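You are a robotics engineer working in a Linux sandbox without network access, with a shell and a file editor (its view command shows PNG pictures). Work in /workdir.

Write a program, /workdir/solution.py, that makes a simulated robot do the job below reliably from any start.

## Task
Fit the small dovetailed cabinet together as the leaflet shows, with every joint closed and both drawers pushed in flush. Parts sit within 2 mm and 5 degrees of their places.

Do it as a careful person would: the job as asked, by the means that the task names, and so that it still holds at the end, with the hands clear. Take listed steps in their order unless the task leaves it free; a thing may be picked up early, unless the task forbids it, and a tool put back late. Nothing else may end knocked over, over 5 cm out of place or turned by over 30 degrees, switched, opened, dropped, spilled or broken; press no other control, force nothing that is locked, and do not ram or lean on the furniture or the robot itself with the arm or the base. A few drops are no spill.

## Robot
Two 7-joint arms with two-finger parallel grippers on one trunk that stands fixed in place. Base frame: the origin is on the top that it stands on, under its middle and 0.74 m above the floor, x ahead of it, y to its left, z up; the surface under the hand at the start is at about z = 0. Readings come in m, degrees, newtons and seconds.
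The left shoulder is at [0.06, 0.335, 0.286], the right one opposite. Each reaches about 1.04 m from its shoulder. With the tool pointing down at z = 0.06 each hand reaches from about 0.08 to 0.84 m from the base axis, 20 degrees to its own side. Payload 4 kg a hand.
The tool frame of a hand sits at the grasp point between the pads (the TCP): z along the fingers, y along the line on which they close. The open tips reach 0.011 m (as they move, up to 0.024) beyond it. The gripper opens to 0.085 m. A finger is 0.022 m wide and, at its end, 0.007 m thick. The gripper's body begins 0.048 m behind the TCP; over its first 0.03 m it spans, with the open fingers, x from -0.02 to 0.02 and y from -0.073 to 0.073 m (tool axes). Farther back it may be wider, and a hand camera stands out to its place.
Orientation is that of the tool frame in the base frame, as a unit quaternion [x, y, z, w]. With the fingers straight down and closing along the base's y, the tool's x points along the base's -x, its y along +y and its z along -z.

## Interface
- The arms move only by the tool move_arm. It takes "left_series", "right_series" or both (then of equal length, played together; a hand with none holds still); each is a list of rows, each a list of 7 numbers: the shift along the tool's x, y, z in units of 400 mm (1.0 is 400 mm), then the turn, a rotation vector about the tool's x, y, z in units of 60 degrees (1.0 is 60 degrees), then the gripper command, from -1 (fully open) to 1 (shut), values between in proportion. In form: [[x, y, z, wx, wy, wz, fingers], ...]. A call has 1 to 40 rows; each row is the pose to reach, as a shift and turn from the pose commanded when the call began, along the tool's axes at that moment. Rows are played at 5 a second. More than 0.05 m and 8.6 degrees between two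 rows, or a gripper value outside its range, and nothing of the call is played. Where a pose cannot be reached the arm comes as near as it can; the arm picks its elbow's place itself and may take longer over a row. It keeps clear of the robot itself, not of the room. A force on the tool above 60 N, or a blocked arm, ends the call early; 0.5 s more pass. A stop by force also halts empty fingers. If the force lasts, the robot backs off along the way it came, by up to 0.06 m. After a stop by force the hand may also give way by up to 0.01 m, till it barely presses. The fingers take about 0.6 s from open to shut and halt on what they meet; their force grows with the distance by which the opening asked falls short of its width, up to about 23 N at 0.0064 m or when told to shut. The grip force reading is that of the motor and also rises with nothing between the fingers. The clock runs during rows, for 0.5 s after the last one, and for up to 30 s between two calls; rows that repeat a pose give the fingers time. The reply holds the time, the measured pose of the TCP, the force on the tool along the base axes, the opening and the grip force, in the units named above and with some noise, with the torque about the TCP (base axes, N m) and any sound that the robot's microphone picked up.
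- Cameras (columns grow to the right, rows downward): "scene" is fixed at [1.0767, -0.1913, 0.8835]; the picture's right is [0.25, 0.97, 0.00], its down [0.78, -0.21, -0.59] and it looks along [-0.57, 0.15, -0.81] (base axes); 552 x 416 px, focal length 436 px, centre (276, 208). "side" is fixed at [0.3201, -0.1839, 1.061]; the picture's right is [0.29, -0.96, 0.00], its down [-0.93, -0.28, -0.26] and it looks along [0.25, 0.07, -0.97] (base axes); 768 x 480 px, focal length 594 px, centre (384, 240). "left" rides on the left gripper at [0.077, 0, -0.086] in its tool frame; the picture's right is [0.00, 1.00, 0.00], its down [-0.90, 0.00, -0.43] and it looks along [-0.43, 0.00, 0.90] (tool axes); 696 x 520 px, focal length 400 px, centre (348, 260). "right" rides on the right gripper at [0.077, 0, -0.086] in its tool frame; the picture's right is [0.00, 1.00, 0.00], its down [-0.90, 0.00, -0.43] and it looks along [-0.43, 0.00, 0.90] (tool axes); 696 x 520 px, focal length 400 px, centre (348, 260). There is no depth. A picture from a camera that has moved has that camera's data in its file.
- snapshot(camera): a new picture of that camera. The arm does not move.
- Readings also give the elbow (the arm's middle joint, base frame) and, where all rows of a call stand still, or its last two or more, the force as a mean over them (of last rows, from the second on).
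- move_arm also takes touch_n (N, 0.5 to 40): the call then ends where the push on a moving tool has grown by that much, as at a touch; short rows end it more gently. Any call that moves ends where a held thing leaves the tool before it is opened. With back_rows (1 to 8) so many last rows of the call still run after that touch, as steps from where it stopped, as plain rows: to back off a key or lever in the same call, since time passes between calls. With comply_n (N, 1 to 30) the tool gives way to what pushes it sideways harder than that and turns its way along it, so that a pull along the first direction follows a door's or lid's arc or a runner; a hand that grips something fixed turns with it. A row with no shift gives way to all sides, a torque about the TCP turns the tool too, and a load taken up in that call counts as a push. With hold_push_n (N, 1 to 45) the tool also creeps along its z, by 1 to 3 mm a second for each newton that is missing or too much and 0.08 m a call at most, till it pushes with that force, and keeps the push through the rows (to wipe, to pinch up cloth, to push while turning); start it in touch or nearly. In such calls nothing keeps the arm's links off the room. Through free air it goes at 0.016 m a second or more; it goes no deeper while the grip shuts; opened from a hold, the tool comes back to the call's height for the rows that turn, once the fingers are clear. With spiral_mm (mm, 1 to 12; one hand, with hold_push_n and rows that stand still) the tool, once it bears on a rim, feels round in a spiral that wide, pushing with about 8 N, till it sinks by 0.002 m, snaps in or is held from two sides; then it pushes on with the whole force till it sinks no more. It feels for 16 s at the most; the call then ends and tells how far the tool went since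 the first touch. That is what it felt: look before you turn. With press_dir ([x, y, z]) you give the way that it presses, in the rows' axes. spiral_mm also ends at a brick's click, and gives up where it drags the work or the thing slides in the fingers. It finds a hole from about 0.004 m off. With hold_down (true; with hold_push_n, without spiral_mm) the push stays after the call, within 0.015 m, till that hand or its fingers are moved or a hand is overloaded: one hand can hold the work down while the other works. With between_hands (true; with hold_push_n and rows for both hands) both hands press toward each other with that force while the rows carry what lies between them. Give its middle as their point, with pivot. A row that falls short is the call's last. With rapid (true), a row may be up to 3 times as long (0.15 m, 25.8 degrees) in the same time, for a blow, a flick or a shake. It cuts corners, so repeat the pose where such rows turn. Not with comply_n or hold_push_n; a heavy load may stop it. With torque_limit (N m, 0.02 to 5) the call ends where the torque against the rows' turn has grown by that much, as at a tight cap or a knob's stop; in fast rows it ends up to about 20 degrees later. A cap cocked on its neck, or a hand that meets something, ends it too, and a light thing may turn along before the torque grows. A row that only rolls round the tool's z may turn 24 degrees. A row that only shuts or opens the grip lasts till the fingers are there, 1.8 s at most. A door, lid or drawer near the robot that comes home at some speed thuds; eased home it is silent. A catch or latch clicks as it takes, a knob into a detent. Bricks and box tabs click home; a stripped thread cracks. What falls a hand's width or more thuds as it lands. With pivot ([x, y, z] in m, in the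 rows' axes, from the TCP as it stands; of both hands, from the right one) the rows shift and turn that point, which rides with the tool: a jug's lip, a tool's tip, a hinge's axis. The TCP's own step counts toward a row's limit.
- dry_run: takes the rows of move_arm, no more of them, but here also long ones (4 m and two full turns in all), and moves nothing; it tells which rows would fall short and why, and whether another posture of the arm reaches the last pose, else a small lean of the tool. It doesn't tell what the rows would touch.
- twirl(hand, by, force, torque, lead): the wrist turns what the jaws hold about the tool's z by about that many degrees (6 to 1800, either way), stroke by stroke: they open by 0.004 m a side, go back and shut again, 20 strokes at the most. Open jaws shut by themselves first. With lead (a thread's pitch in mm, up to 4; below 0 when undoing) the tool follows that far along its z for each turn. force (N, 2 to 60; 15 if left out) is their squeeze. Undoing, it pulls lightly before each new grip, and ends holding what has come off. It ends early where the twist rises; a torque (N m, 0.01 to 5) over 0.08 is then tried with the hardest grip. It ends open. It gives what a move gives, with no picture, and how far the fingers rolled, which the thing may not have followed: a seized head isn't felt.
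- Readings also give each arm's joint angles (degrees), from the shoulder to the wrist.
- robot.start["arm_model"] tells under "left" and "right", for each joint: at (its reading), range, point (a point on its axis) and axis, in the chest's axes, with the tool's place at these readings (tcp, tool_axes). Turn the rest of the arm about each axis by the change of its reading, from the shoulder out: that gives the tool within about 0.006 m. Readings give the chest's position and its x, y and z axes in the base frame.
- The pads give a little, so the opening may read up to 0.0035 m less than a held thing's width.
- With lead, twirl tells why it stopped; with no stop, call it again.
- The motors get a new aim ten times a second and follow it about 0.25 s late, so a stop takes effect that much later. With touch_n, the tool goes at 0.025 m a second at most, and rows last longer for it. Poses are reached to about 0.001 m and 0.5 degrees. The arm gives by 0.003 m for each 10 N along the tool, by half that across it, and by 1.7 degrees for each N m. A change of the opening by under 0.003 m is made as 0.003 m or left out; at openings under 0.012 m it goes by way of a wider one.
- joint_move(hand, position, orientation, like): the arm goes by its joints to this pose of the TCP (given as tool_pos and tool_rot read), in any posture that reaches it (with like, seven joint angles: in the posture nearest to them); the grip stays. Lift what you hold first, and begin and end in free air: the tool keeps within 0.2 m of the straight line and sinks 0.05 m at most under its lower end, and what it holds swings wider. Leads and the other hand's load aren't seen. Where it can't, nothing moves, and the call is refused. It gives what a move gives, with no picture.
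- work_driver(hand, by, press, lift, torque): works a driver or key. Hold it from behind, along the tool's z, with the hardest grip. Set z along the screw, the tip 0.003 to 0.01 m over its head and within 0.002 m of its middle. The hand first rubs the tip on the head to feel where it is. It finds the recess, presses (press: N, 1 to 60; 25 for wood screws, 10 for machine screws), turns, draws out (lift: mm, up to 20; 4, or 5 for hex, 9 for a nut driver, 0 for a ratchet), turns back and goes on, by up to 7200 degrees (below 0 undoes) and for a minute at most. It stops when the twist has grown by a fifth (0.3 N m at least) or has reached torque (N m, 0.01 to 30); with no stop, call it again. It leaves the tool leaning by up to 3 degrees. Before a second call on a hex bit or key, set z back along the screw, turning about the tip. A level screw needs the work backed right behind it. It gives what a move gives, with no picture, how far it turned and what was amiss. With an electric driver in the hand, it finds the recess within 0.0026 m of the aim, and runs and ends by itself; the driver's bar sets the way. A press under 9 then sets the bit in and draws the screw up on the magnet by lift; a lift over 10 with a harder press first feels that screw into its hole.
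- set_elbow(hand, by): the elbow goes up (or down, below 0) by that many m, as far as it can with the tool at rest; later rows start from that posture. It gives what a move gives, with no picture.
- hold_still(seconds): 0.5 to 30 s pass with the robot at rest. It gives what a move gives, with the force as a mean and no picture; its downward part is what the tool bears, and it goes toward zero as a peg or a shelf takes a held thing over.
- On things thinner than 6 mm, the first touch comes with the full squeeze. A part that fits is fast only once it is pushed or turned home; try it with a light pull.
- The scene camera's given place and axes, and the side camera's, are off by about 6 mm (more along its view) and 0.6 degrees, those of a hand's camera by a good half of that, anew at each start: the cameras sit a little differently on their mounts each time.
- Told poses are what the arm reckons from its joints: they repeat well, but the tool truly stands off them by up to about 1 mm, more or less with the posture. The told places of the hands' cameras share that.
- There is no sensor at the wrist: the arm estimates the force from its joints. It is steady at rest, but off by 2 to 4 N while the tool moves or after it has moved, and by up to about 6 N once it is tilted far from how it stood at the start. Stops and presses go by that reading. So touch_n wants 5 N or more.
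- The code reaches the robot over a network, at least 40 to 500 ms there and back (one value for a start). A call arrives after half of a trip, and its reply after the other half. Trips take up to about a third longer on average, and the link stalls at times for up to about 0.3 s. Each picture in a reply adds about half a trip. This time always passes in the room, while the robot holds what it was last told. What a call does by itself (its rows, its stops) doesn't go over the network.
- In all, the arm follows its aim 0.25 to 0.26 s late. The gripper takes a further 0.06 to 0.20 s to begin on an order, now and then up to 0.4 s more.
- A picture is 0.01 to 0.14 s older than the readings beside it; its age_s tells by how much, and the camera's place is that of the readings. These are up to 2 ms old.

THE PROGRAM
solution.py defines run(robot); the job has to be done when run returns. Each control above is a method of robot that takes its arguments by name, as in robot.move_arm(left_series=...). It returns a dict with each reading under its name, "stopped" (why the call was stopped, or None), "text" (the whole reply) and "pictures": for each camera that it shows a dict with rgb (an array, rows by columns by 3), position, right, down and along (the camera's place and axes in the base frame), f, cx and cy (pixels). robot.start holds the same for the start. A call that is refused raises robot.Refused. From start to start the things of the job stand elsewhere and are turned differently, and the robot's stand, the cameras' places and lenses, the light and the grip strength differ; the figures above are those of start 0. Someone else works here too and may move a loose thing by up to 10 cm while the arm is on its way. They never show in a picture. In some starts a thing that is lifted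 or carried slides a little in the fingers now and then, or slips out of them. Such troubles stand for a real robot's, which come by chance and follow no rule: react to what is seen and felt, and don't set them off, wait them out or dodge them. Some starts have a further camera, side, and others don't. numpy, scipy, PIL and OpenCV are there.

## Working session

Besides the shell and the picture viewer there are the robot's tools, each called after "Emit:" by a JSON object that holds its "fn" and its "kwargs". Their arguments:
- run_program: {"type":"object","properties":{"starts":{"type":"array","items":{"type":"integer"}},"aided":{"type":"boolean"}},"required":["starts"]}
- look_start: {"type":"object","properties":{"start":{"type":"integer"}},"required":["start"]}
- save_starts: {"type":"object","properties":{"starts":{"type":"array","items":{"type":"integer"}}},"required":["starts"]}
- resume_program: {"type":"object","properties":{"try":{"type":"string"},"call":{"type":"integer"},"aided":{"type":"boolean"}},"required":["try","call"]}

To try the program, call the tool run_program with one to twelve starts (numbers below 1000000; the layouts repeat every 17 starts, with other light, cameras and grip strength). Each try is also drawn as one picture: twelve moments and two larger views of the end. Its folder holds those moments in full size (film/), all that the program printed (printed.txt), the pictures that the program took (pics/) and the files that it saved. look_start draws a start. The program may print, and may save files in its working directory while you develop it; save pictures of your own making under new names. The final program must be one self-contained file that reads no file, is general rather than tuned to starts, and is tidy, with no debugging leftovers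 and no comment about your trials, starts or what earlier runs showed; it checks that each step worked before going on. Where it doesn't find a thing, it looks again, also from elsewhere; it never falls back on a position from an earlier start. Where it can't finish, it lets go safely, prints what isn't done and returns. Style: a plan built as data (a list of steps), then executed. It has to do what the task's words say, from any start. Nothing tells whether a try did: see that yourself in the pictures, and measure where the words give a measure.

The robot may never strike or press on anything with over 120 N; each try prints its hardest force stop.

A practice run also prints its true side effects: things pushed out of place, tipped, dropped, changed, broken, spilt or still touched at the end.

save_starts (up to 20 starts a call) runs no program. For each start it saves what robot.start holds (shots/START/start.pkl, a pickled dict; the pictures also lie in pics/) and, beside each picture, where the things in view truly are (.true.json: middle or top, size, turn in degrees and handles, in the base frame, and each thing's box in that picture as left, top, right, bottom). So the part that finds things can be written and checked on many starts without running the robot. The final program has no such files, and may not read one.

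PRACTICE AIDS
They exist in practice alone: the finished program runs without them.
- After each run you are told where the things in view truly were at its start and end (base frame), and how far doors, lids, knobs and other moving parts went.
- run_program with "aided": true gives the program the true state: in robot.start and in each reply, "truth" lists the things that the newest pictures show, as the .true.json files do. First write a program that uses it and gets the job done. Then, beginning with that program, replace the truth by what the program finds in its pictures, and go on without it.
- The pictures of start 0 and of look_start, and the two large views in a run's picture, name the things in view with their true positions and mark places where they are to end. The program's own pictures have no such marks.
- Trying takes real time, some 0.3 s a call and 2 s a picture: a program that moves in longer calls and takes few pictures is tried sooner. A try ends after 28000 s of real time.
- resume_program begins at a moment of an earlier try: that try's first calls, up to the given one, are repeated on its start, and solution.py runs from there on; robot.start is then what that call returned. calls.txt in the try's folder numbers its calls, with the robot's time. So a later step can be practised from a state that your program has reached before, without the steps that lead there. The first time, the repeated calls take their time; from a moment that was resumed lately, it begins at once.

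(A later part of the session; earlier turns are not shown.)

View /workdir/pics/v.png

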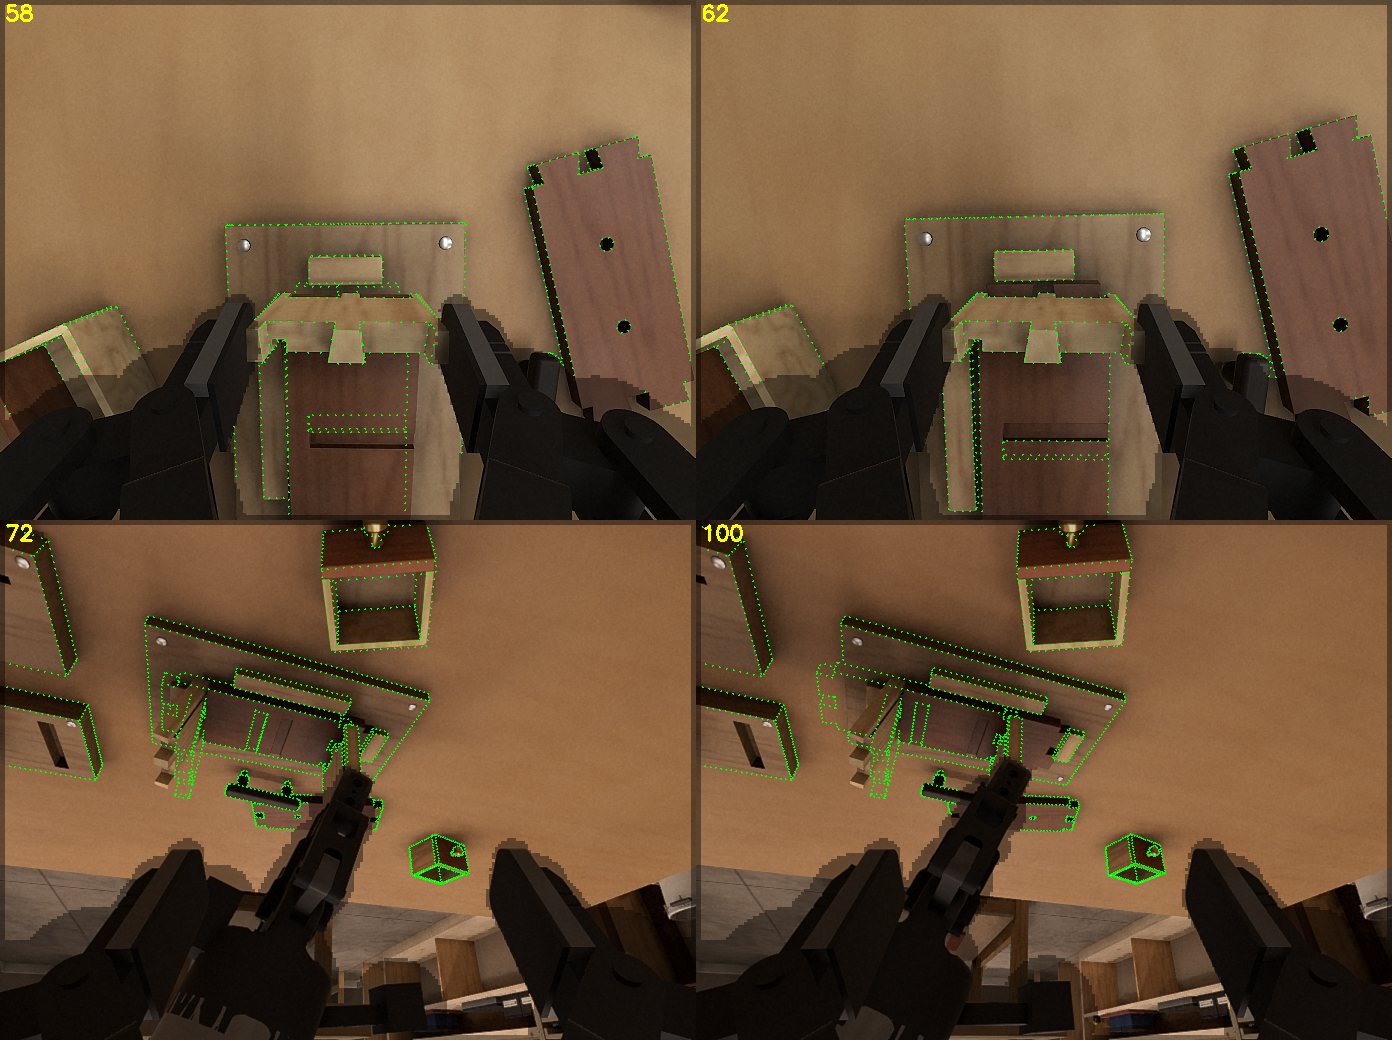

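```bash
cd /workdir; ls; wc -l src/*; cat build.sh; cat src/d_cell.py
```

```text
__pycache__
build.sh
dev
mont.py
pics
runs
shots
solution.py
src
start0
tab.py
   361 src/a_shapes.py
   418 src/b_vision.py
   400 src/c_arms.py
   291 src/d_cell.py
   163 src/e_grasps.py
   205 src/f_joints.py
   404 src/g_job.py
  2242 total
#!/bin/bash
cd /workdir
if [ "$1" = final ]; then cat src/[a-z]_*.py > solution.py; else cat src/[a-z]_*.py dev/hook.py > solution.py; fi
python3 -m py_compile solution.py
# ------------------------------------------------------------------------------ the table

FIXTURES = {
    'jig': Pattern(Thing('jig', pose()), Thing('bottom', pose(z=14))),
    'wide rack': Pattern(Thing('wide rack', pose()), Thing('side', pose(55, 0, 35.8)),
                         Thing('side', pose(-55, 0, 35.8, ry=180)), Thing('divider', pose(z=28.7))),
    'long rack': Pattern(Thing('long rack', pose()), Thing('back panel', pose(z=27.7))),
}
LEAFLET = Pattern(Thing('leaflet', pose()))
WANTED = ['wide rack', 'long rack', 'top', 'drawer', 'drawer', 'handle']
ON_EACH_FACE = [pose(), pose(rx=90), pose(rx=-90), pose(ry=90), pose(ry=-90), pose(ry=180)]
RESTS = {
    'side': ON_EACH_FACE,
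    'back panel': ON_EACH_FACE[:2],
    'divider': [pose(), pose(rx=90), pose(ry=90)],
    'top': ON_EACH_FACE,
    'drawer': [pose(), *ON_EACH_FACE[2:]],
    'handle': [pose(), pose(rx=90)],
}
BACK_STOP = np.array([(x, 38, 15) for x in range(-36, 37, 4)])
CLOSE, STEEP = (240, 300, 380), (68, 56, 78, 44)
LOOKOUTS = [np.array((x, y, 0.)) for x in (280, 560, 60, 820) for y in (0, -280, 280)]


def resting(kind):
    """The poses in which a part can rest on the table, one for each way up."""
    return [pose(z=-carry(rest, SHAPES[kind].corners)[:, 2].min()) @ rest for rest in RESTS[kind]]


@functools.cache
def lying(kind):
    return [Pattern(Thing(kind, rest)) for rest in resting(kind)]


class Cell:
    """The robot and what it knows of the table."""

    def __init__(self, robot):
        self.robot, self.reading = robot, robot.start
        self.arms = [Arm(self, 'right'), Arm(self, 'left')]
        self.stand = np.vstack([MAST] + [arm.linkage.column for arm in self.arms])
        self.things, self.jig, self.bottom, self.overviews = [], None, None, []
        self.walls = [Thing('wall', pose(y=420)), Thing('wall', pose(y=-420, rz=180)), Thing('wall', pose(x=620, rz=-90))]
        self.floor = 280.

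    @property
    def creep(self):
        """How far the worse end of the bottom has moved to the front or the back of the jig."""
        return abs(carry(inv(self.jig.pose) @ self.bottom.pose, np.outer(both(70), X))[:, 1]).max()

    def obstacles(self, without=None):
        return [thing for thing in self.things + self.walls if thing is not without]

    def rest_of_robot(self, arm):
        return np.vstack([self.stand, arm.other.spheres])

    def of_kind(self, *kinds):
        return [thing for thing in self.things if thing.kind in kinds]

    def loose_parts_near(self, part):
        distances = {other: norm(other.centre - part.centre) for other in self.of_kind(*RESTS)
                     if other is not part and other.home is None and not other.fixture}
        return sorted((other for other in distances if distances[other] < 130), key=distances.get)

    def cluster(self, thing):
        """The thing's fixture with all that stands in it, or a loose thing alone."""
        root = thing.fixture or thing
        return [root] + [other for other in self.things if other.fixture is root]

    def in_sight(self, target, tool):
        """Whether the camera of a hand at this pose sees a point past other things and the robot's stand."""
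        eye = (tool @ CAMERA)[:3, 3]
        return (clearance(as_spheres(np.linspace(target, eye, 20)[1:]), [], self.stand) > 8
                and not any(thing.hides(target[None], eye)[0] for thing in self.things if not thing.surrounds(target)))

    def groups(self, thing, play=0.5):
        """Level a thing's cluster. Returns its freedom as a whole and that of all its parts together, then that of each part."""
        root, *parts = members = self.cluster(thing)
        motion = root.levelled() @ inv(root.pose)
        for member in members:
            member.pose = motion @ member.pose
        spread = (2, 2, 2, 2, 2, 2) if root.rest is None else (4, 4, .5, .12, .12, 1.5 if parts else 5)
        wholes = [Group(members, frame(root.centre), spread)]
        if root is self.jig:
            wholes.append(Group(parts, self.bottom.pose, (0.5, 1, .01, .01, .01, 0.5)))
            parts = parts[1:]
            for part in parts:
                home, limits = self.bottom.pose @ part.home, np.array([1, 40 if part.kind == 'drawer' else 1.5, .3, .3, .3, 1.5])
                part.pose = home @ pose(*twist(inv(home) @ part.pose).clip(-limits, limits))
        return wholes, [Group([part], frame(part.centre), (play, play, .01, .01, .01, play)) for part in parts]

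    def shows_cabinet(self, views):
        return edge_evidence(views, self.cluster(self.jig)[1:], self.things)[1] > 11

    def adjust(self, views, thing, play=0.5):
        """Fit a thing's cluster to the views, first roughly as a whole."""
        wholes, parts = self.groups(thing, play)
        fit(views, wholes, self.things, (9, 6, 4))
        fit(views, wholes + parts, self.things, (3, 2, 2, 2))

    def follow_cabinet(self, views):
        """If the views do not confirm the cabinet, find how far it has been dragged toward the open front of the jig."""
        parts, found = self.cluster(self.jig)[1:], []
        poses = np.array([part.pose for part in parts])
        if edge_grade(views, parts, self.things) > 0.6:
            return
        for shift, turn in itertools.product(range(0, 25, 6), (0, 5, -5)):
            for part, at in zip(parts, poses[0] @ pose(y=-shift, rz=turn) @ inv(poses[0]) @ poses):
                part.pose = at
            fit(views, [Group(parts, self.bottom.pose, (1, 3, .01, .01, .01, 3))], self.things)
            grade = edge_grade(views, parts, self.things) - 0.01 * gap(poses[0], self.bottom.pose)[0]
            found.append((grade, [part.pose for part in parts]))
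        for part, at in zip(parts, max(found, key=lambda entry: entry[0])[1]):
            part.pose = at

    def align(self, view, landmarks):
        """Correct the place of a view so that it has some things where another camera has just seen them."""
        seen, others = [copy.copy(thing) for thing in landmarks], [thing for thing in self.things if thing not in landmarks]
        fit([view], [Group(seen, frame(seen[0].centre), (2, 2, 2, .2, .2, .3))], others, (7, 5, 3, 2, 2))
        view.told = landmarks[0].pose @ inv(seen[0].pose) @ view.told
        return view

    def measure(self, views, thing, least=0.5):
        """Fit a thing's cluster to the views if they confirm the thing; returns whether they do."""
        before = {member: member.pose for member in self.cluster(thing)}
        self.adjust(views, thing)
        grade = edge_grade(views, [thing], self.things)
        if grade < 0.75 and not thing.fixture:
            grade = tilt_to_fit(views, thing, grade, self.things)
        if grade < least:
            for member in before:
                member.pose = before[member]
        thing.doubtful = grade < least
        return not thing.doubtful

    def engage(self, arm):
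        """Make this the working arm: the other one is parked."""
        if not arm.other.held:
            arm.other.park()

    def glance(self, *choices):
        """A picture of a point by the empty hand that can best take it, or None."""
        costs = {arm: arm.viewpoint(*choices)[1] + 50 * arm.parked for arm in self.arms if not arm.held}
        for arm in sorted((arm for arm in costs if costs[arm] < np.inf), key=costs.get):
            with contextlib.suppress(Trouble):
                self.engage(arm)
                arm.fingers(FULL_OPENING)
                return arm.look_at(*choices)

    def close_looks(self, target):
        """Up to two close pictures of a point, from sides as far apart as can be managed."""
        if view := self.glance(target, CLOSE, STEEP):
            yield view
            if view := first(self.glance(target, CLOSE, STEEP, heading_of(view.pose[:3, 2]) + np.arange(apart, 361 - apart, 15))
                             for apart in (100, 70, 40)):
                yield view

    def lookouts(self, near=None):
        """Pictures from high up of one place after the other, each by an arm that can get there."""
        for target in LOOKOUTS if near is None else [near, *sorted(LOOKOUTS, key=lambda place: norm(place - near))]:
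            if clearance(as_spheres([target + 100 * Z]), self.walls) > 0:
                for arm in sorted(self.arms, key=lambda arm: arm.parked):
                    with contextlib.suppress(Trouble):
                        self.engage(arm)
                        yield arm.look_at(target, (560, 660, 460), (78, 62, 46))
                        break

    def add(self, things):
        for part in things[1:]:
            part.fixture = things[0]
        self.things += things

    def find_jig(self):
        """Find the jig, and tell its back from its front by the pale stop there."""
        for view in self.lookouts():
            self.overviews.append(view)
            if found := best_of(finds([FIXTURES['jig']], [view], [])):
                paleness = [view.share_of(MAPLE, carry(found[0].pose @ turn, BACK_STOP), found[1:]) for turn in HALF_TURNS[:2]]
                if 0 < 1.25 * min(paleness) < max(paleness):
                    for thing in found:
                        thing.pose = thing.pose @ HALF_TURNS[np.argmax(paleness)]
                    self.add(found)
                    self.jig, self.bottom = found
                    self.bottom.home, self.walls = pose(), [Thing('wall', self.jig.pose @ pose(y=420))]
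                    return
        raise Trouble('the jig with the bottom is not to be seen')

    def find_leaflet(self):
        """Find the leaflet behind the jig; it stands against whatever ends the table there."""
        views, found = self.overviews, None
        for view in self.lookouts((self.jig.pose @ pose(0, 290, 130))[:3, 3]):
            views.append(view)
            if found := best_of(finds([LEAFLET], views[-4:], [], spread=(20, 20, 4, .5, .5, 8)), least=0.35) or found:
                edge = found[0].shape.edge
                if all(sum(view.sees(carry(found[0].pose, edge[end * edge[:, 0] > 209]), []).sum() for view in views) > 5
                       for end in both(1)):
                    break
        if not found:
            raise Trouble('the leaflet is not to be seen')
        self.add(found)
        rear = carry(inv(self.jig.pose) @ found[0].pose, found[0].shape.corners)[:, 1].max()
        self.walls, self.floor = [Thing('wall', self.jig.pose @ pose(y=max(rear + 40, 420)))], 35.

    def find_parts(self):
        """Find the racks and the loose parts. Once several pictures have failed, try other ways up and follow faint leads."""
        for count, view in enumerate(itertools.chain(self.overviews, self.lookouts())):
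            for kind in (Counter(WANTED) - Counter(thing.kind for thing in self.things)).elements():
                patterns = [FIXTURES[kind]] if kind in FIXTURES else lying(kind)[:None if count > 4 or kind == 'handle' else 1]
                candidates = list(finds(patterns, [view], self.things))
                if count > 4 and not best_of(candidates) and (lead := best_of(candidates, least=0.35)):
                    views = list(self.close_looks(lead[0].centre))
                    candidates = views and finds(patterns, views, self.things)
                if found := best_of(candidates):
                    self.add(found)
            if not (missing := Counter(WANTED) - Counter(thing.kind for thing in self.things)):
                return
        raise Trouble(f'not to be seen: {", ".join(missing)}')

    def locate(self, part):
        """Make sure where a part is: where it was last seen, near there, or anywhere on the table."""
        def leads():
            yield part.centre
            for view in self.lookouts(part.centre * (1, 1, 0)):
                if found := best_of(finds(lying(part.kind), [view], self.obstacles(part)), least=0.4):
                    yield found[0].centre

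        for lead in leads():
            views = []
            for view in self.close_looks(lead):
                views.append(view)
                if not part.lost and self.measure(views, part, least=0.6):
                    return
            if views and self.retrieve(part, views):
                return
        raise Trouble(f'the {part.kind} is not to be seen')

    def retrieve(self, part, views):
        """Look for a lost part where it was taken from, flat on the table and askew; returns whether it is in the views."""
        guess, others, patterns = part.pose, self.obstacles(part), lying(part.kind)
        if part.lost and part.origin:
            part.pose, part.rest, part.fixture = part.origin
            part.oriented = self.measure(views, part, least=0.72)
        if part.doubtful:
            part.lose()
            part.pose = guess
            candidates = list(finds(patterns, views, others))
            if not best_of(candidates, least=0.8):
                candidates += [find._replace(support=0.9 * find.support) for find in finds(patterns, views, others, askew=True)]
            if not (found := best_of(candidates, least=0.5)):
                return False
            part.pose, part.rest = found[0].pose, found[0].rest
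        part.doubtful = part.lost = False
        self.check_neighbours(views)
        return True

    def check_neighbours(self, views):
        """Give up the places of the loose parts that should show in the views and do not."""
        for part in self.of_kind(*RESTS):
            confirmed, shown = edge_evidence(views, [part], self.things)
            if part.home is None and shown > 8 and confirmed < 0.4 * shown and not self.measure(views, part, least=0.4):
                part.lose()
                part.origin = None

    def orient(self, part):
        """Of the half turns in which a grooved part looks alike, take the one whose groove comes out where it should."""
        contrasts, mouths = {}, list(itertools.product(enumerate(HALF_TURNS), MOUTHS[part.kind]))
        for (index, turn), mouth in mouths:
            at = part.pose @ turn @ mouth.frame
            if index in contrasts or at[2, 2] < -0.35 or max(contrasts.values(), default=0) > 1:
                continue
            rise = np.degrees(np.arcsin(at[2, 2].clip(-1, 1)))
            headings = range(0, 360, 30) if rise > 70 else heading_of(-at[:3, 2]) + np.array([0, 20, -20])
            if view := self.glance(at[:3, 3], (190, 240, 300), np.minimum(rise + np.array([38, 48, 28]), (80, 70, 60)), headings):
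                if not self.measure([view], part):
                    raise Trouble(f'the {part.kind} is not where it was seen')
                for (other, turn), mouth in mouths:
                    if (contrast := mouth_contrast(view, part.pose @ turn @ mouth.frame, mouth, self.things)) is not None:
                        contrasts[other] = contrast
        if contrasts:
            turn = HALF_TURNS[max(range(len(HALF_TURNS)), key=lambda index: contrasts.get(index, 0.5))]
            part.pose, part.rest, part.oriented = part.pose @ turn, None if part.rest is None else part.rest @ turn, True

    def take_stock(self, *kinds):
        """Settle all doubts about where parts are, and about the way round of the loose ones of these kinds."""
        while part := first(part for part in sorted(self.of_kind(*RESTS), key=lambda part: not part.lost) if part.doubtful):
            self.locate(part)
        for part in self.of_kind(*kinds):
            if not part.oriented:
                self.orient(part)
```

```bash
cd /workdir; cat src/f_joints.py src/g_job.py
```

```text
# ---------------------------------------------------------------------------- the cabinet

Joint = namedtuple('Joint', 'way gates entry hosts covers approach twins')
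Joint.__doc__ = """How a part goes in: its way, the offsets from home at which it is lined up by sight and those through
which it then goes by touch, the parts that take it and those that must not be in yet, how the fingers best point,
and the turns that leave it the same."""


def above(*heights):
    return [pose(z=height) for height in heights]


def nose_up(depth, height, tilt):
    """A drawer whose rear lower edge is so deep in its opening and so high over the floor."""
    return pose(0, depth - 18, height - 19.5, rx=tilt) @ pose(0, -30, 19.5)


JOINTS = {
    'side': Joint(-Z, above(28, 13), above(6, 0), 'bottom', ('handle', 'top', 'back panel'), -Z, HALF_TURNS[:1]),
    'back panel': Joint(-Z, above(58, 43), above(36.5, 31, 0), 'side', ('handle', 'top'), -Z, HALF_TURNS),
    'divider': Joint(-Z, above(50, 7), above(0), 'bottom', ('handle', 'top'), -Z, HALF_TURNS),
    'top': Joint(-Z, above(28, 13), above(6, 0), 'side', ('handle',), -Z, HALF_TURNS[:1]),
    'handle': Joint(-Z, above(24, 10), above(4, 0), 'top', (), -Z, HALF_TURNS[:2]),
    'drawer': Joint(Y, [nose_up(-22, 55, 6), nose_up(-18, 6, 6), nose_up(-5, 1.8, 6)],
                    [nose_up(2.5, 1.8, 6), nose_up(2.5, -0.4, 6), nose_up(6, -0.3, 0), nose_up(25, 0.2, 0)],
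                    'bottom', (), unit(0.5 * Y - Z), HALF_TURNS[:1]),
}
# Steps aside for a part that catches: in the plane of the pads, where its place is least sure, and across it.
NUDGES = 0.45 * np.array([(0, 0), (0, 0), (1, 0), (-1, 0), (0, 1), (0, -1), (2, 1), (-2, -1), (2, -1), (-2, 1),
                          (3.5, 0), (-3.5, 0), (0, 2), (0, -2), (5, 0), (-5, 0)])
KNOCKS = np.array([pose(0, y, z, *angle * axis) for y, z, angle, axis in
                   itertools.product(range(-12, 4, 3), range(0, 10, 3), range(-30, 31, 2), (X, Y, Z))])
KNOB = np.array([0, -30.8, -2])
# How far a drawer may stand out, how much deeper it looks from the front than it is, and how far the cabinet may creep.
FLUSH, FORESHORTENING, CREEP = 1.4, 0.4, 1.3


class Place:
    """Where one part belongs in the cabinet."""

    def __init__(self, cell, kind, home):
        self.cell, self.kind, self.home, self.joint = cell, kind, home, JOINTS[kind]
        self.usual_grade = 0.6 if kind == 'drawer' else 0.85

    @property
    def part(self):
        return next((thing for thing in self.cell.things if thing.home is self.home), None)

    @property
    def filled(self):
        return bool(self.part and self.part.fixture)

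    @property
    def proud(self):
        """How far its part stands out to the front."""
        return -(inv(self.seat()) @ self.part.pose)[1, 3]

    @property
    def spares(self):
        return [thing for thing in self.cell.of_kind(self.kind) if thing.home is None]

    @property
    def hindrances(self):
        """What has to be taken away first: other parts that have fallen on the jig, and fitted ones that bar an empty joint."""
        cell = self.cell
        fallen = [part for part in cell.of_kind(*RESTS) if part.home is None and cell.jig.surrounds(part.centre * (1, 1, 0))]
        covers = [part for kind in self.joint.covers for part in cell.of_kind(kind) if part.home is not None]
        return fallen if self.part else [part for part in fallen if part.kind != self.kind] + covers

    def seat(self, offset=np.eye(4)):
        """The part's pose at an offset from its home, going by the parts that take it as they now stand."""
        bottom, drawn, found = self.cell.bottom, [], []
        for host in [part for part in self.cell.cluster(bottom) if part.kind == self.joint.hosts] or [bottom]:
            points = np.array([(host.home[0, 3], self.home[1, 3] + step, 0) for step in both(3)])
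            drawn += list(points[:, :2] @ (1, 1j))
            found += list(carry(inv(bottom.pose) @ host.pose @ inv(host.home), points)[:, :2] @ (1, 1j))
        turn = np.angle(np.vdot(drawn - np.mean(drawn), found - np.mean(found)))
        shift = np.mean(found) - np.mean(drawn) * np.exp(1j * turn)
        return (bottom.pose @ pose(shift.real, shift.imag, rz=np.degrees(turn))
                @ frame(self.home[:3, 3]) @ offset @ frame((0, 0, 0), self.home[:3, :3]))

    def lag(self, part, offset=np.eye(4)):
        """How far the part's last corner is short of an offset from home, along its way."""
        corners = np.array(list(itertools.product(*zip(part.shape.low, part.shape.high))))
        short = (carry(self.seat(offset), corners) - carry(part.pose, corners)) @ self.cell.jig.pose[:3, :3] @ self.joint.way
        return short.max()

    def trace(self, views):
        """Fit the part to the views wherever it is near here, if need be as knocked about a little; returns its grade."""
        cell, part = self.cell, self.part
        whole, *others = cell.groups(cell.jig)[0]
        groups = [whole._replace(things=whole.things + [part]), *others, Group([part], part.pose, (1, 2, 1, 1, 1, 1))]
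        fit(views, groups, cell.things, (8, 6, 4, 3, 2, 2))
        was, (confirmed, shown) = part.pose, edge_evidence(views, [part], cell.things)
        if confirmed < 0.8 * self.usual_grade * shown:
            foot = frame((*part.centre[:2], carry(was, part.shape.corners)[:, 2].min()), cell.bottom.pose[:3, :3])
            knocked = hunt(views, part, foot @ KNOCKS @ inv(foot) @ was, (1.5, 1.5, 1.5, 3, 3, 3), cell.things)
            if knocked * shown < confirmed + max(0.2 * shown, 2.5):
                part.pose = was
        return edge_grade(views, [part], cell.things)

    def sits(self, views, least):
        """Whether the part sits right, with at least this share of its usual grade; one that hardly shows is taken to."""
        cell, part, turn = self.cell, self.part, frame((0, 0, 0), self.home[:3, :3])
        part.fixture, hidden = None, edge_evidence(views, [part], cell.things)[1] < 3.5
        confirmed = hidden or self.trace(views) > least * self.usual_grade
        home = self.seat() @ inv(turn)
        error = twist(inv(home) @ part.pose @ inv(turn))
        if hidden or (confirmed and (abs(error[:3]) * (1 - self.joint.way.clip(0, 1))).max() < 2 and abs(error[3:]).max() < 3.5):
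            part.pose, part.fixture = home @ pose(*error * (1, 1, 0, 0, 0, 1)) @ turn, cell.jig
            cell.adjust(views, part, play=0.3)
        return self.filled

    def check(self, view):
        """Whether the part sits right. If the view raises a doubt, close looks decide whether it is crooked or gone."""
        cell, part = self.cell, self.part
        before = {thing: thing.pose for thing in cell.things}
        if not self.sits([view], least=0.6):
            for thing in before:
                thing.pose = before[thing]
            views = list(cell.close_looks(part.centre)) or [view]
            if not self.sits(views, least=0.4) and edge_grade(views, [part], cell.things) < 0.6 * self.usual_grade:
                part.lose()
        return self.filled

    def passage(self, part, grip, width, margin=1.5):
        """The tool's first, last and parting pose on the way in, if the hand and the part have room."""
        cell, way = self.cell, np.array([self.seat(offset) for offset in self.joint.gates + self.joint.entry])
        tools, strangers = way @ inv(grip), [thing for thing in cell.obstacles(part) if thing not in cell.cluster(cell.jig)]
        if (clearance(placed(tools, hand_spheres(width)), cell.obstacles(part), cell.stand).min() > margin
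                and room_to_let_go(cell, part, tools[-1], width, margin - 1)
                and clearance(placed(way, as_spheres(part.shape.edge[::4])), strangers).min() > 3):
            return [tools[0], tools[-1], tools[-1] @ pose(z=-HOVER)]

    def holds(self, part):
        """Grasps of the part as it lies with which it could go in, each with the turn under which it does."""
        result = []
        for grasp, twin in itertools.product(grasps(part), self.joint.twins):
            axes = self.home[:3, :3] @ (grasp.grip @ twin)[:3, :3].T
            if abs(axes[2, 1]) < 0.3 and axes[2, 2] < -0.4:
                lean = np.degrees(np.arccos(min(1, axes[:, 2] @ self.joint.approach)))
                blind = max(0, axes[:2, 0] @ self.joint.way[:2])
                result.append((grasp._replace(cost=grasp.cost + 0.6 * lean + 30 * blind), twin))
        return sorted(result, key=lambda hold: hold[0].cost)

    def transfer(self, part, holds):
        """The best way for one hand to take the part straight to this place: a pickup and a turn, or None."""
        best, least = None, np.inf
        for grasp, twin in holds:
            if grasp.cost + 20 > least:
                break
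            if opening_for(self.cell, part, grasp) and (way := self.passage(part, grasp.grip @ twin, grasp.width)):
                for pickup in pickups(self.cell, part, grasp):
                    cost = pickup.cost + pickup.arm.stance(way, pickup.posture)[1]
                    if cost < least:
                        best, least = (pickup._replace(cost=cost), twin), cost
        return best

    def detour(self, part):
        """A pickup and a pose on the table from which the part can then be taken straight to this place, or None."""
        cell = self.cell
        starts = distinct(pickup for grasp in grasps(part) for pickup in pickups(cell, part, grasp))
        for rest in resting(part.kind) if starts else ():
            with part.moved_to(rest):
                holds = [(grasp, twin) for grasp, twin in self.holds(part)[:300] if self.passage(part, grasp.grip @ twin, grasp.width)]
            for pickup in starts if holds else ():
                best, least = None, np.inf
                for cost, spot in landings(cell, pickup.arm, part, pickup.grasp, pickup.posture, [rest])[:16]:
                    with part.moved_to(spot):
                        onward = self.transfer(part, holds[:40])
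                    if onward and cost + onward[0].cost < least:
                        best, least = (pickup, spot), cost + onward[0].cost
                if best:
                    return best

    def takeovers(self, part, offers):
        """For each of some (arm, grasp) that lets the other arm take the part over and bring it here: how, and with which turn."""
        with part.moved_to(self.seat()):
            holds = [grasp for grasp, twin in self.holds(part) if twin is HALF_TURNS[0] and self.passage(part, grasp.grip, grasp.width)]
        holds = [(hold._replace(grip=hold.grip @ twin), twin) for hold in holds[:60] for twin in self.joint.twins]
        takers = np.array([sweep(hold, (0, 15, 35)) for hold, _ in holds])
        for giver, grasp in offers if holds else ():
            apart = np.flatnonzero(clearance(takers, [], sweep(grasp, (0, 15, 35))) > 5)
            for hold, twin in (holds[index] for index in apart[:6]):
                if found := meeting(self.cell, giver, part, grasp, hold):
                    at, pickup = found
                    if pickup.arm.stance(self.passage(part, hold.grip @ twin, hold.width))[0] is not None:
                        yield giver, grasp, at, pickup, twin
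                        break

    def relay(self, part):
        """A pickup after which the other hand can take the part over and bring it here, or None."""
        offers = ((pickup.arm, grasp) for grasp in grasps(part) for pickup in pickups(self.cell, part, grasp))
        for giver, grasp, *_ in self.takeovers(part, offers):
            return first(pickup for pickup in pickups(self.cell, part, grasp) if pickup.arm is giver)


def distinct(pickups, count=200):
    """The best of the first few pickups for each arm and each way in which the fingers point at the part."""
    best = {}
    for pickup in sorted(itertools.islice(pickups, count), key=lambda pickup: pickup.cost):
        best.setdefault((pickup.arm, *np.round(pickup.grasp.grip[2, :3], 1)), pickup)
    return list(best.values())


# -------------------------------------------------------------------------------- the job

class Job:
    """The actions that the plan is made of."""

    def __init__(self, robot):
        self.cell = Cell(robot)

    def find_jig(self):
        self.cell.find_jig()

    def find_leaflet(self):
        self.cell.find_leaflet()

    def find_parts(self):
        self.cell.find_parts()

    def fit(self, kind, home):
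        place = Place(self.cell, kind, home)
        if not place.filled:
            self.cell.take_stock(kind)
            for part in place.hindrances:
                self.lay_aside(part)
            if place.part:
                arm = self.straighten(place)
            else:
                self.insert(arm := self.fetch(place), place)
            self.release(arm, place)

    def straighten(self, place):
        """Take hold of a part that has been knocked crooked, and set it right where it stands; returns that arm."""
        part, part.home = place.part, None
        if not (transfer := place.transfer(part, [hold for hold in place.holds(part) if hold[1] is HALF_TURNS[0]])):
            raise Trouble(f'no hand can set the {part.kind} straight')
        arm, last = transfer[0].arm, place.joint.entry[-1]
        self.cell.engage(arm)
        self.seize(*transfer)
        arm.trail = [pose(z=HOVER) @ arm.aim]
        arm.line(place.seat(pose(z=0.5) @ last) @ inv(arm.grip), 1.2, touch_n=9)
        self.press(arm, place, last)
        return arm

    def lay_aside(self, part):
        """Lay a part where it is in nobody's way; returns whether a hand could."""
        cell = self.cell
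        for pickup in distinct(pickup for grasp in grasps(part) for pickup in pickups(cell, part, grasp)):
            if landing := first(landings(cell, pickup.arm, part, pickup.grasp, pickup.posture, resting(part.kind))):
                self.pick(pickup)
                self.put_down(pickup.arm, landing[1])
                return True
        return False

    def fetch(self, place):
        """Get a part for this place into a hand, held so that it can go in; returns that arm."""
        for _ in range(5):
            self.cell.take_stock(place.kind)
            ready = [part for part in place.spares if part.oriented]
            if transfers := [transfer for part in ready if (transfer := place.transfer(part, place.holds(part)))]:
                pickup, twin = min(transfers, key=lambda transfer: transfer[0].cost)
                self.pick(pickup, twin)
                return pickup.arm
            if detour := first(map(place.detour, place.spares)):
                self.pick(detour[0])
                self.put_down(detour[0].arm, detour[1])
            elif pickup := first(map(place.relay, ready)):
                return self.hand_over(pickup, place)
            elif stroke := first(rake(self.cell, part) for part in place.spares):
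                self.draw(stroke)
            elif not any(self.lay_aside(other) for part in place.spares for other in self.cell.loose_parts_near(part)):
< truncated lines 277-284 >
...)
        arm.trail = [pose(z=HOVER) @ arm.aim]
        arm.back_out()

    def hand_over(self, pickup, place):
        """Take a part with one hand and pass it to the other, held so that it can go in; returns that other arm."""
        giver, part = pickup.arm, pickup.part
        self.cell.engage(giver.other)
        self.pick(pickup)
        giver.follow(giver.look())
        if not (takeover := first(place.takeovers(part, [(giver, pickup.grasp._replace(grip=giver.grip))]))):
            raise Trouble(f'the {part.kind} is not held so that it can be passed on')
        *_, at, onward, twin = takeover
        giver.go(ends_of_reach(at @ inv(giver.grip))[1::-1])
        giver.follow(giver.look())
        self.seize(onward, twin)
        giver.let_go()
        giver.park()
        onward.arm.trail.clear()
        return onward.arm

    def seize(self, pickup, twin):
        """Line the open hand up with a part by sight, and close on it."""
        cell, arm, part, grasp = self.cell, pickup.arm, pickup.part, pickup.grasp

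        def sighted():
            if not cell.measure([arm.look()], part):
                raise Trouble(f'the {part.kind} is not where it was seen')
            if not opening_for(cell, part, grasp, margin=-0.3):
                raise Trouble(f'the fingers have no room at the {part.kind}')
            return part.pose @ inv(grasp.grip)

        arm.tried.append(grasp.grip)
        arm.fingers(pickup.opening)
        arm.go(ends_of_reach(part.pose @ inv(grasp.grip)))
        tool = sighted()
        arm.advance(tool @ pose(z=-35), 10)
        arm.advance(tool, 4)
        tool = sighted()
        if gap(arm.pose, tool)[0] > 1.5:
            arm.advance(tool, 4)
        arm.fingers(0)
        if not max(grasp.width - 4, 2) < arm.width < grasp.width + 2.5:
            arm.fingers(pickup.opening)
            raise Trouble(f'the fingers did not close on the {part.kind}')
        offset = twist(inv(arm.pose) @ part.pose @ inv(grasp.grip))
        part.origin = (part.pose, part.rest, part.fixture) if part.home is None else None
        arm.take(part, pose(*offset * (1, 0, 1, 0, 1, 0)) @ grasp.grip @ twin)

    def put_down(self, arm, spot):
        self.cell.engage(arm)
        arm.go(ends_of_reach(spot @ inv(arm.grip))[::-1])
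        with contextlib.suppress(Trouble):
            arm.follow(arm.look())
        self.lower(arm, spot)

    @staticmethod
    def lower(arm, spot):
        """Lower the held part toward a pose on the table till it touches, and let go."""
        part = arm.held
        for height, step in ((12, 8), (-4, 1.5)):
            if arm.line(pose(z=height) @ spot @ inv(arm.grip), step, touch_n=6):
                break
        arm.line(frame(arm.pose[:3, 3], arm.aim[:3, :3]))
        part.pose, part.rest, part.doubtful = spot, spot, True
        arm.let_go()

    def draw(self, stroke):
        """Draw a part over the table with the fingertips."""
        arm, part = stroke.arm, stroke.part
        self.cell.engage(arm)
        arm.fingers(RAKE_OPENING)
        arm.go(stroke.way)
        views = [arm.look()]
        if edge_evidence(views, [part], self.cell.things)[1] > 4 and not self.cell.measure(views, part):
            raise Trouble(f'the {part.kind} is not where it was seen')
        arm.advance(stroke.way[1], 4)
        arm.line(stroke.way[-1], 5, touch_n=12)
        part.pose = frame((arm.aim - stroke.way[1])[:3, 3]) @ part.pose
        part.doubtful = True
        arm.trail = [pose(z=HOVER) @ arm.aim]
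        arm.back_out()

    def witness(self, arm, place):
        """Have the other hand watch a joint from where it sees the held part's flank; returns whether it got there."""
        headings = heading_of(arm.aim[:3, 1]) + np.add.outer((0, 180), (0, 20, -20, 40, -40, 55, -55)).ravel()
        view = self.cell.glance(place.seat(place.joint.gates[-1])[:3, 3], (320, 380, 450), (35, 45, 25), headings)
        arm.line(arm.aim)
        return view is not None

    def observe(self, arm, watched):
        """Measure the held part and the cabinet. A watching hand's picture is tied in by whichever the first one shows better."""
        cell, views = self.cell, [arm.look()]
        blind = not cell.shows_cabinet(views)
        if watched and not blind:
            cell.adjust(views, cell.jig, play=0.05)
            views.append(cell.align(arm.other.look(), cell.cluster(cell.jig)))
        arm.follow(*views)
        if watched and blind:
            views.append(cell.align(arm.other.look(), [arm.held]))
        if watched or not blind:
            cell.adjust(views, cell.jig, play=0.2)

    def insert(self, arm, place):
        """Line the held part up by sight and feel it into its joint, a little aside each time that it catches."""
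        part, joint = arm.held, place.joint

        def tool(offset):
            return place.seat(offset) @ inv(arm.grip)

        def way():
            if not (poses := place.passage(part, arm.grip, arm.width, margin=-0.5)):
                raise Trouble(f'the {part.kind} is not held so that it can go in')
            return poses

        def goes_in(nudge):
            for offset in joint.entry:
                arm.trail.append(arm.aim)
                arm.line(tool(nudge @ offset), 1.2, touch_n=9)
                self.observe(arm, watched)
                if place.lag(part, offset) > 1.8:
                    return False
            return True

        arm.go(way())
        watched = (arm.edge_on or not self.cell.shows_cabinet([arm.look()])) and self.witness(arm, place)
        self.observe(arm, watched)
        for gate in joint.gates:
            way()
            arm.advance(tool(gate), 4)
        across = self.cell.bottom.pose[:3, :2].T @ arm.aim[:3, 1]
        for count, steps in enumerate(NUDGES):
            nudge = pose(*steps @ (across[::-1] * (1, -1), across))
            self.observe(arm, watched := watched or (count == 2 and self.witness(arm, place)))
            way()
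            arm.line(tool(nudge @ joint.gates[-1]), 4)
            if goes_in(nudge):
                return self.press(arm, place, nudge)
            arm.back_out(len(joint.gates))
        part.oriented = part.kind not in MOUTHS
        raise Trouble(f'the {part.kind} does not go in')

    @staticmethod
    def press(arm, place, offset):
        """Close a joint that goes downward by a firm push."""
        if place.joint.way[2]:
            arm.line(place.seat(offset @ pose(z=-3)) @ inv(arm.grip), 1)
            arm.line(place.seat(offset) @ inv(arm.grip), 2)

    @staticmethod
    def release(arm, place):
        part = arm.held
        arm.let_go()
        part.home, part.origin = place.home, None
        if not place.check(arm.look()):
            part.lose()
            raise Trouble(f'the {part.kind} does not sit right')

    def square(self):
        """If the cabinet has crept in the jig, pinch one of its ends where that end belongs."""
        cell, choices = self.cell, []
        if cell.creep < CREEP:
            return
        proper = cell.jig.pose @ pose(carry(inv(cell.jig.pose), cell.bottom.centre[None])[0, 0], 0, 14)
        for arm, end, lean, turn in itertools.product(cell.arms, both(58), (0, 20, -20, 40, -40), (0, 180)):
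            tool = proper @ pose(end, 0, 36, ry=lean) @ pose(rx=180) @ pose(z=-fingertip(60), rz=turn)
            way = [tool @ pose(z=-HOVER), tool]
            if clearance(placed(np.linspace(*way, 5), hand_spheres(FULL_OPENING)), cell.obstacles(), cell.stand).min() > 2:
                choices.append((arm.stance(way)[1] + 60 * arm.parked + abs(lean), arm, way))
        arm, way = cheapest(choices, 'no hand can get at the cabinet')
        cell.engage(arm)
        arm.fingers(FULL_OPENING)
        arm.go(way)
        arm.advance(way[1], 4)
        for opening in (72, 68, 64, 0, FULL_OPENING):
            arm.fingers(opening)
        arm.back_out()
        motion = proper @ inv(cell.bottom.pose)
        for part in cell.cluster(cell.jig)[1:]:
            part.pose = motion @ part.pose
        self.inspect()
        if cell.creep > 2 * CREEP:
            raise Trouble('the cabinet is not square in the jig')

    def push(self, kind, home):
        """Push a drawer in by its knob with the shut fingertips: nearly home, then by as much as it is seen to stand out."""
        cell, place = self.cell, Place(self.cell, kind, home)
        drawer, choices, slack = place.part, [], 0
        if place.proud < FLUSH:
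            return

        def tool(finger, short):
            return place.seat(pose(y=-short)) @ finger

        for arm, lean, turn in itertools.product(cell.arms, (10, 25, 40, 0, -10), (0, 180)):
            finger = pose(*KNOB, rx=lean) @ pose(rx=180) @ pose(rz=90 + turn)
            finger = finger @ pose(x=-11 * np.sign(finger[1, 0]), z=-fingertip(0))
            way = [tool(finger, place.proud + 6) @ pose(z=-HOVER), tool(finger, place.proud + 6), tool(finger, 0)]
            if (clearance(placed(np.array(way), hand_spheres(0)), cell.obstacles(drawer), cell.stand).min() > 3
                    and clearance(placed(way[0], hand_spheres(FULL_OPENING)), cell.obstacles(), cell.stand) > 3):
                choices.append((arm.stance(way)[1] + 60 * arm.parked + abs(lean - 15) / 2 + 60 * (finger[1, 0] > 0), arm, way, finger))
        arm, way, finger = cheapest(choices, 'no hand can get at the knob')
        cell.engage(arm)
        arm.go(way)
        for _ in range(5):
            arm.fingers(0)
            arm.advance(tool(finger, place.proud + 6), 5)
            arm.trail.append(arm.aim)
            short = 3 if place.proud > 7 else 0
            arm.line(tool(finger, short - slack), 1.5, touch_n=9)
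            reached = -(inv(place.seat()) @ arm.pose @ inv(finger))[1, 3]
            drawer.pose = drawer.pose @ pose(y=max(0, place.proud - reached - slack))
            arm.trail = [tool(finger, reached + 6) @ pose(z=-HOVER), tool(finger, reached + 6)]
            arm.back_out()
            arm.fingers(FULL_OPENING)
            if not place.check(arm.look()):
                raise Trouble('the drawer does not sit right')
            if not short and place.proud < FLUSH:
                return
            slack = np.clip(place.proud + FORESHORTENING - reached, -2, 2)
        raise Trouble('the drawer does not go flush')

    def inspect(self):
        """Look at the cabinet, best from the front, and see how it stands and whether every part still sits in its place."""
        cell, ahead = self.cell, heading_of(self.cell.jig.pose[:3, 1])
        if view := first(cell.glance((cell.jig.pose @ pose(0, -10, 40))[:3, 3], CLOSE, (45, 55, 35, 65, 78),
                                     ahead + np.arange(-aside, aside + 1, 20)) for aside in (60, 100, 160)):
            if not cell.measure([view], cell.jig):
                raise Trouble('the jig is not where it was seen')
            cell.follow_cabinet([view])
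            for part in cell.cluster(cell.jig)[2:]:
                Place(cell, part.kind, part.home).check(view)

    def recover(self):
        """Get the hands out of tight places and empty, and make sure again where everything is."""
        cell = self.cell
        for part in cell.of_kind(*RESTS):
            part.doubtful |= not part.fixture
        for arm in cell.arms:
            with contextlib.suppress(Trouble):
                arm.back_out()
        for arm in cell.arms:
            if part := arm.held:
                if landing := first(landings(cell, arm, part, Grasp(0, arm.grip, arm.width), arm.posture, resting(part.kind))):
                    self.put_down(arm, landing[1])
                else:
                    self.set_down(arm)
        if cell.of_kind('leaflet'):
            cell.take_stock()
            self.inspect()

    def set_down(self, arm):
        """Put the held part straight down, whichever way up it is."""
        part = arm.held
        self.lower(arm, pose(z=-carry(part.pose, part.shape.corners)[:, 2].min()) @ part.pose)
        part.lose()

    def withdraw(self):
        for arm in self.cell.arms:
            if arm.held:
                self.set_down(arm)
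            arm.park()

    def attempt(self, action, *arguments):
        """Do an action; returns whether it worked."""
        try:
            action(self, *arguments)
        except (Trouble, ValueError, LookupError) as trouble:
            print(f'Trouble: {trouble}.')
            return False
        return True

    def is_undone(self, step):
        """Whether what an earlier step achieved has been lost since."""
        place = Place(self.cell, *step.arguments) if step.arguments else None
        return place and (not place.filled or (step.action is Job.push and place.proud > FLUSH))


def cheapest(choices, complaint):
    """Of some tuples that begin with a cost, the rest of the best one."""
    if (best := min(choices, key=lambda choice: choice[0], default=[np.inf]))[0] == np.inf:
        raise Trouble(complaint)
    return best[1:]


Step = namedtuple('Step', 'name action arguments', defaults=[()])

ATTEMPTS = 8
RIGHT_DRAWER, LEFT_DRAWER = ('drawer', pose(32, -12, 24.5)), ('drawer', pose(-32, -12, 24.5))
PLAN = [
    Step('find the jig', Job.find_jig),
    Step('find the leaflet', Job.find_leaflet),
    Step('find the parts', Job.find_parts),
    Step('fit the right side', Job.fit, ('side', pose(65.2, 0, 24.9))),
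    Step('fit the left side', Job.fit, ('side', pose(-65.2, 0, 24.9, ry=180))),
    Step('fit the back panel', Job.fit, ('back panel', pose(0, 21.8, 24.85))),
    Step('fit the divider', Job.fit, ('divider', pose(0, -5.7, 24.45))),
    Step('look the open carcass over', Job.inspect),
    Step('fit the top', Job.fit, ('top', pose(0, 0, 49.8))),
    Step('fit the handle', Job.fit, ('handle', pose(0, 0, 62.3))),
    Step('set the right drawer in', Job.fit, RIGHT_DRAWER),
    Step('push the right drawer flush', Job.push, RIGHT_DRAWER),
    Step('set the left drawer in', Job.fit, LEFT_DRAWER),
    Step('push the left drawer flush', Job.push, LEFT_DRAWER),
    Step('look the cabinet over', Job.inspect),
    Step('square the cabinet in the jig', Job.square),
    Step('take the hands away', Job.withdraw),
]


def run(robot):
    job, setbacks, index = Job(robot), Counter(), 0
    while index < len(PLAN) and setbacks[index] < ATTEMPTS:
        if worked := job.attempt(PLAN[index].action, *PLAN[index].arguments):
            for arm in job.cell.arms:
                arm.forget()
        elif not any(job.attempt(Job.recover) for _ in range(3)):
            break
        following = next((earlier for earlier in range(index) if job.is_undone(PLAN[earlier])), index + worked)
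        setbacks[index] += following <= index
        index = following
    if index < len(PLAN):
        any(job.attempt(Job.withdraw) for _ in range(3))
        print(f'Not done: {"; ".join(step.name for step in PLAN[index:])}.')
    else:
        print('The cabinet is together.')
```

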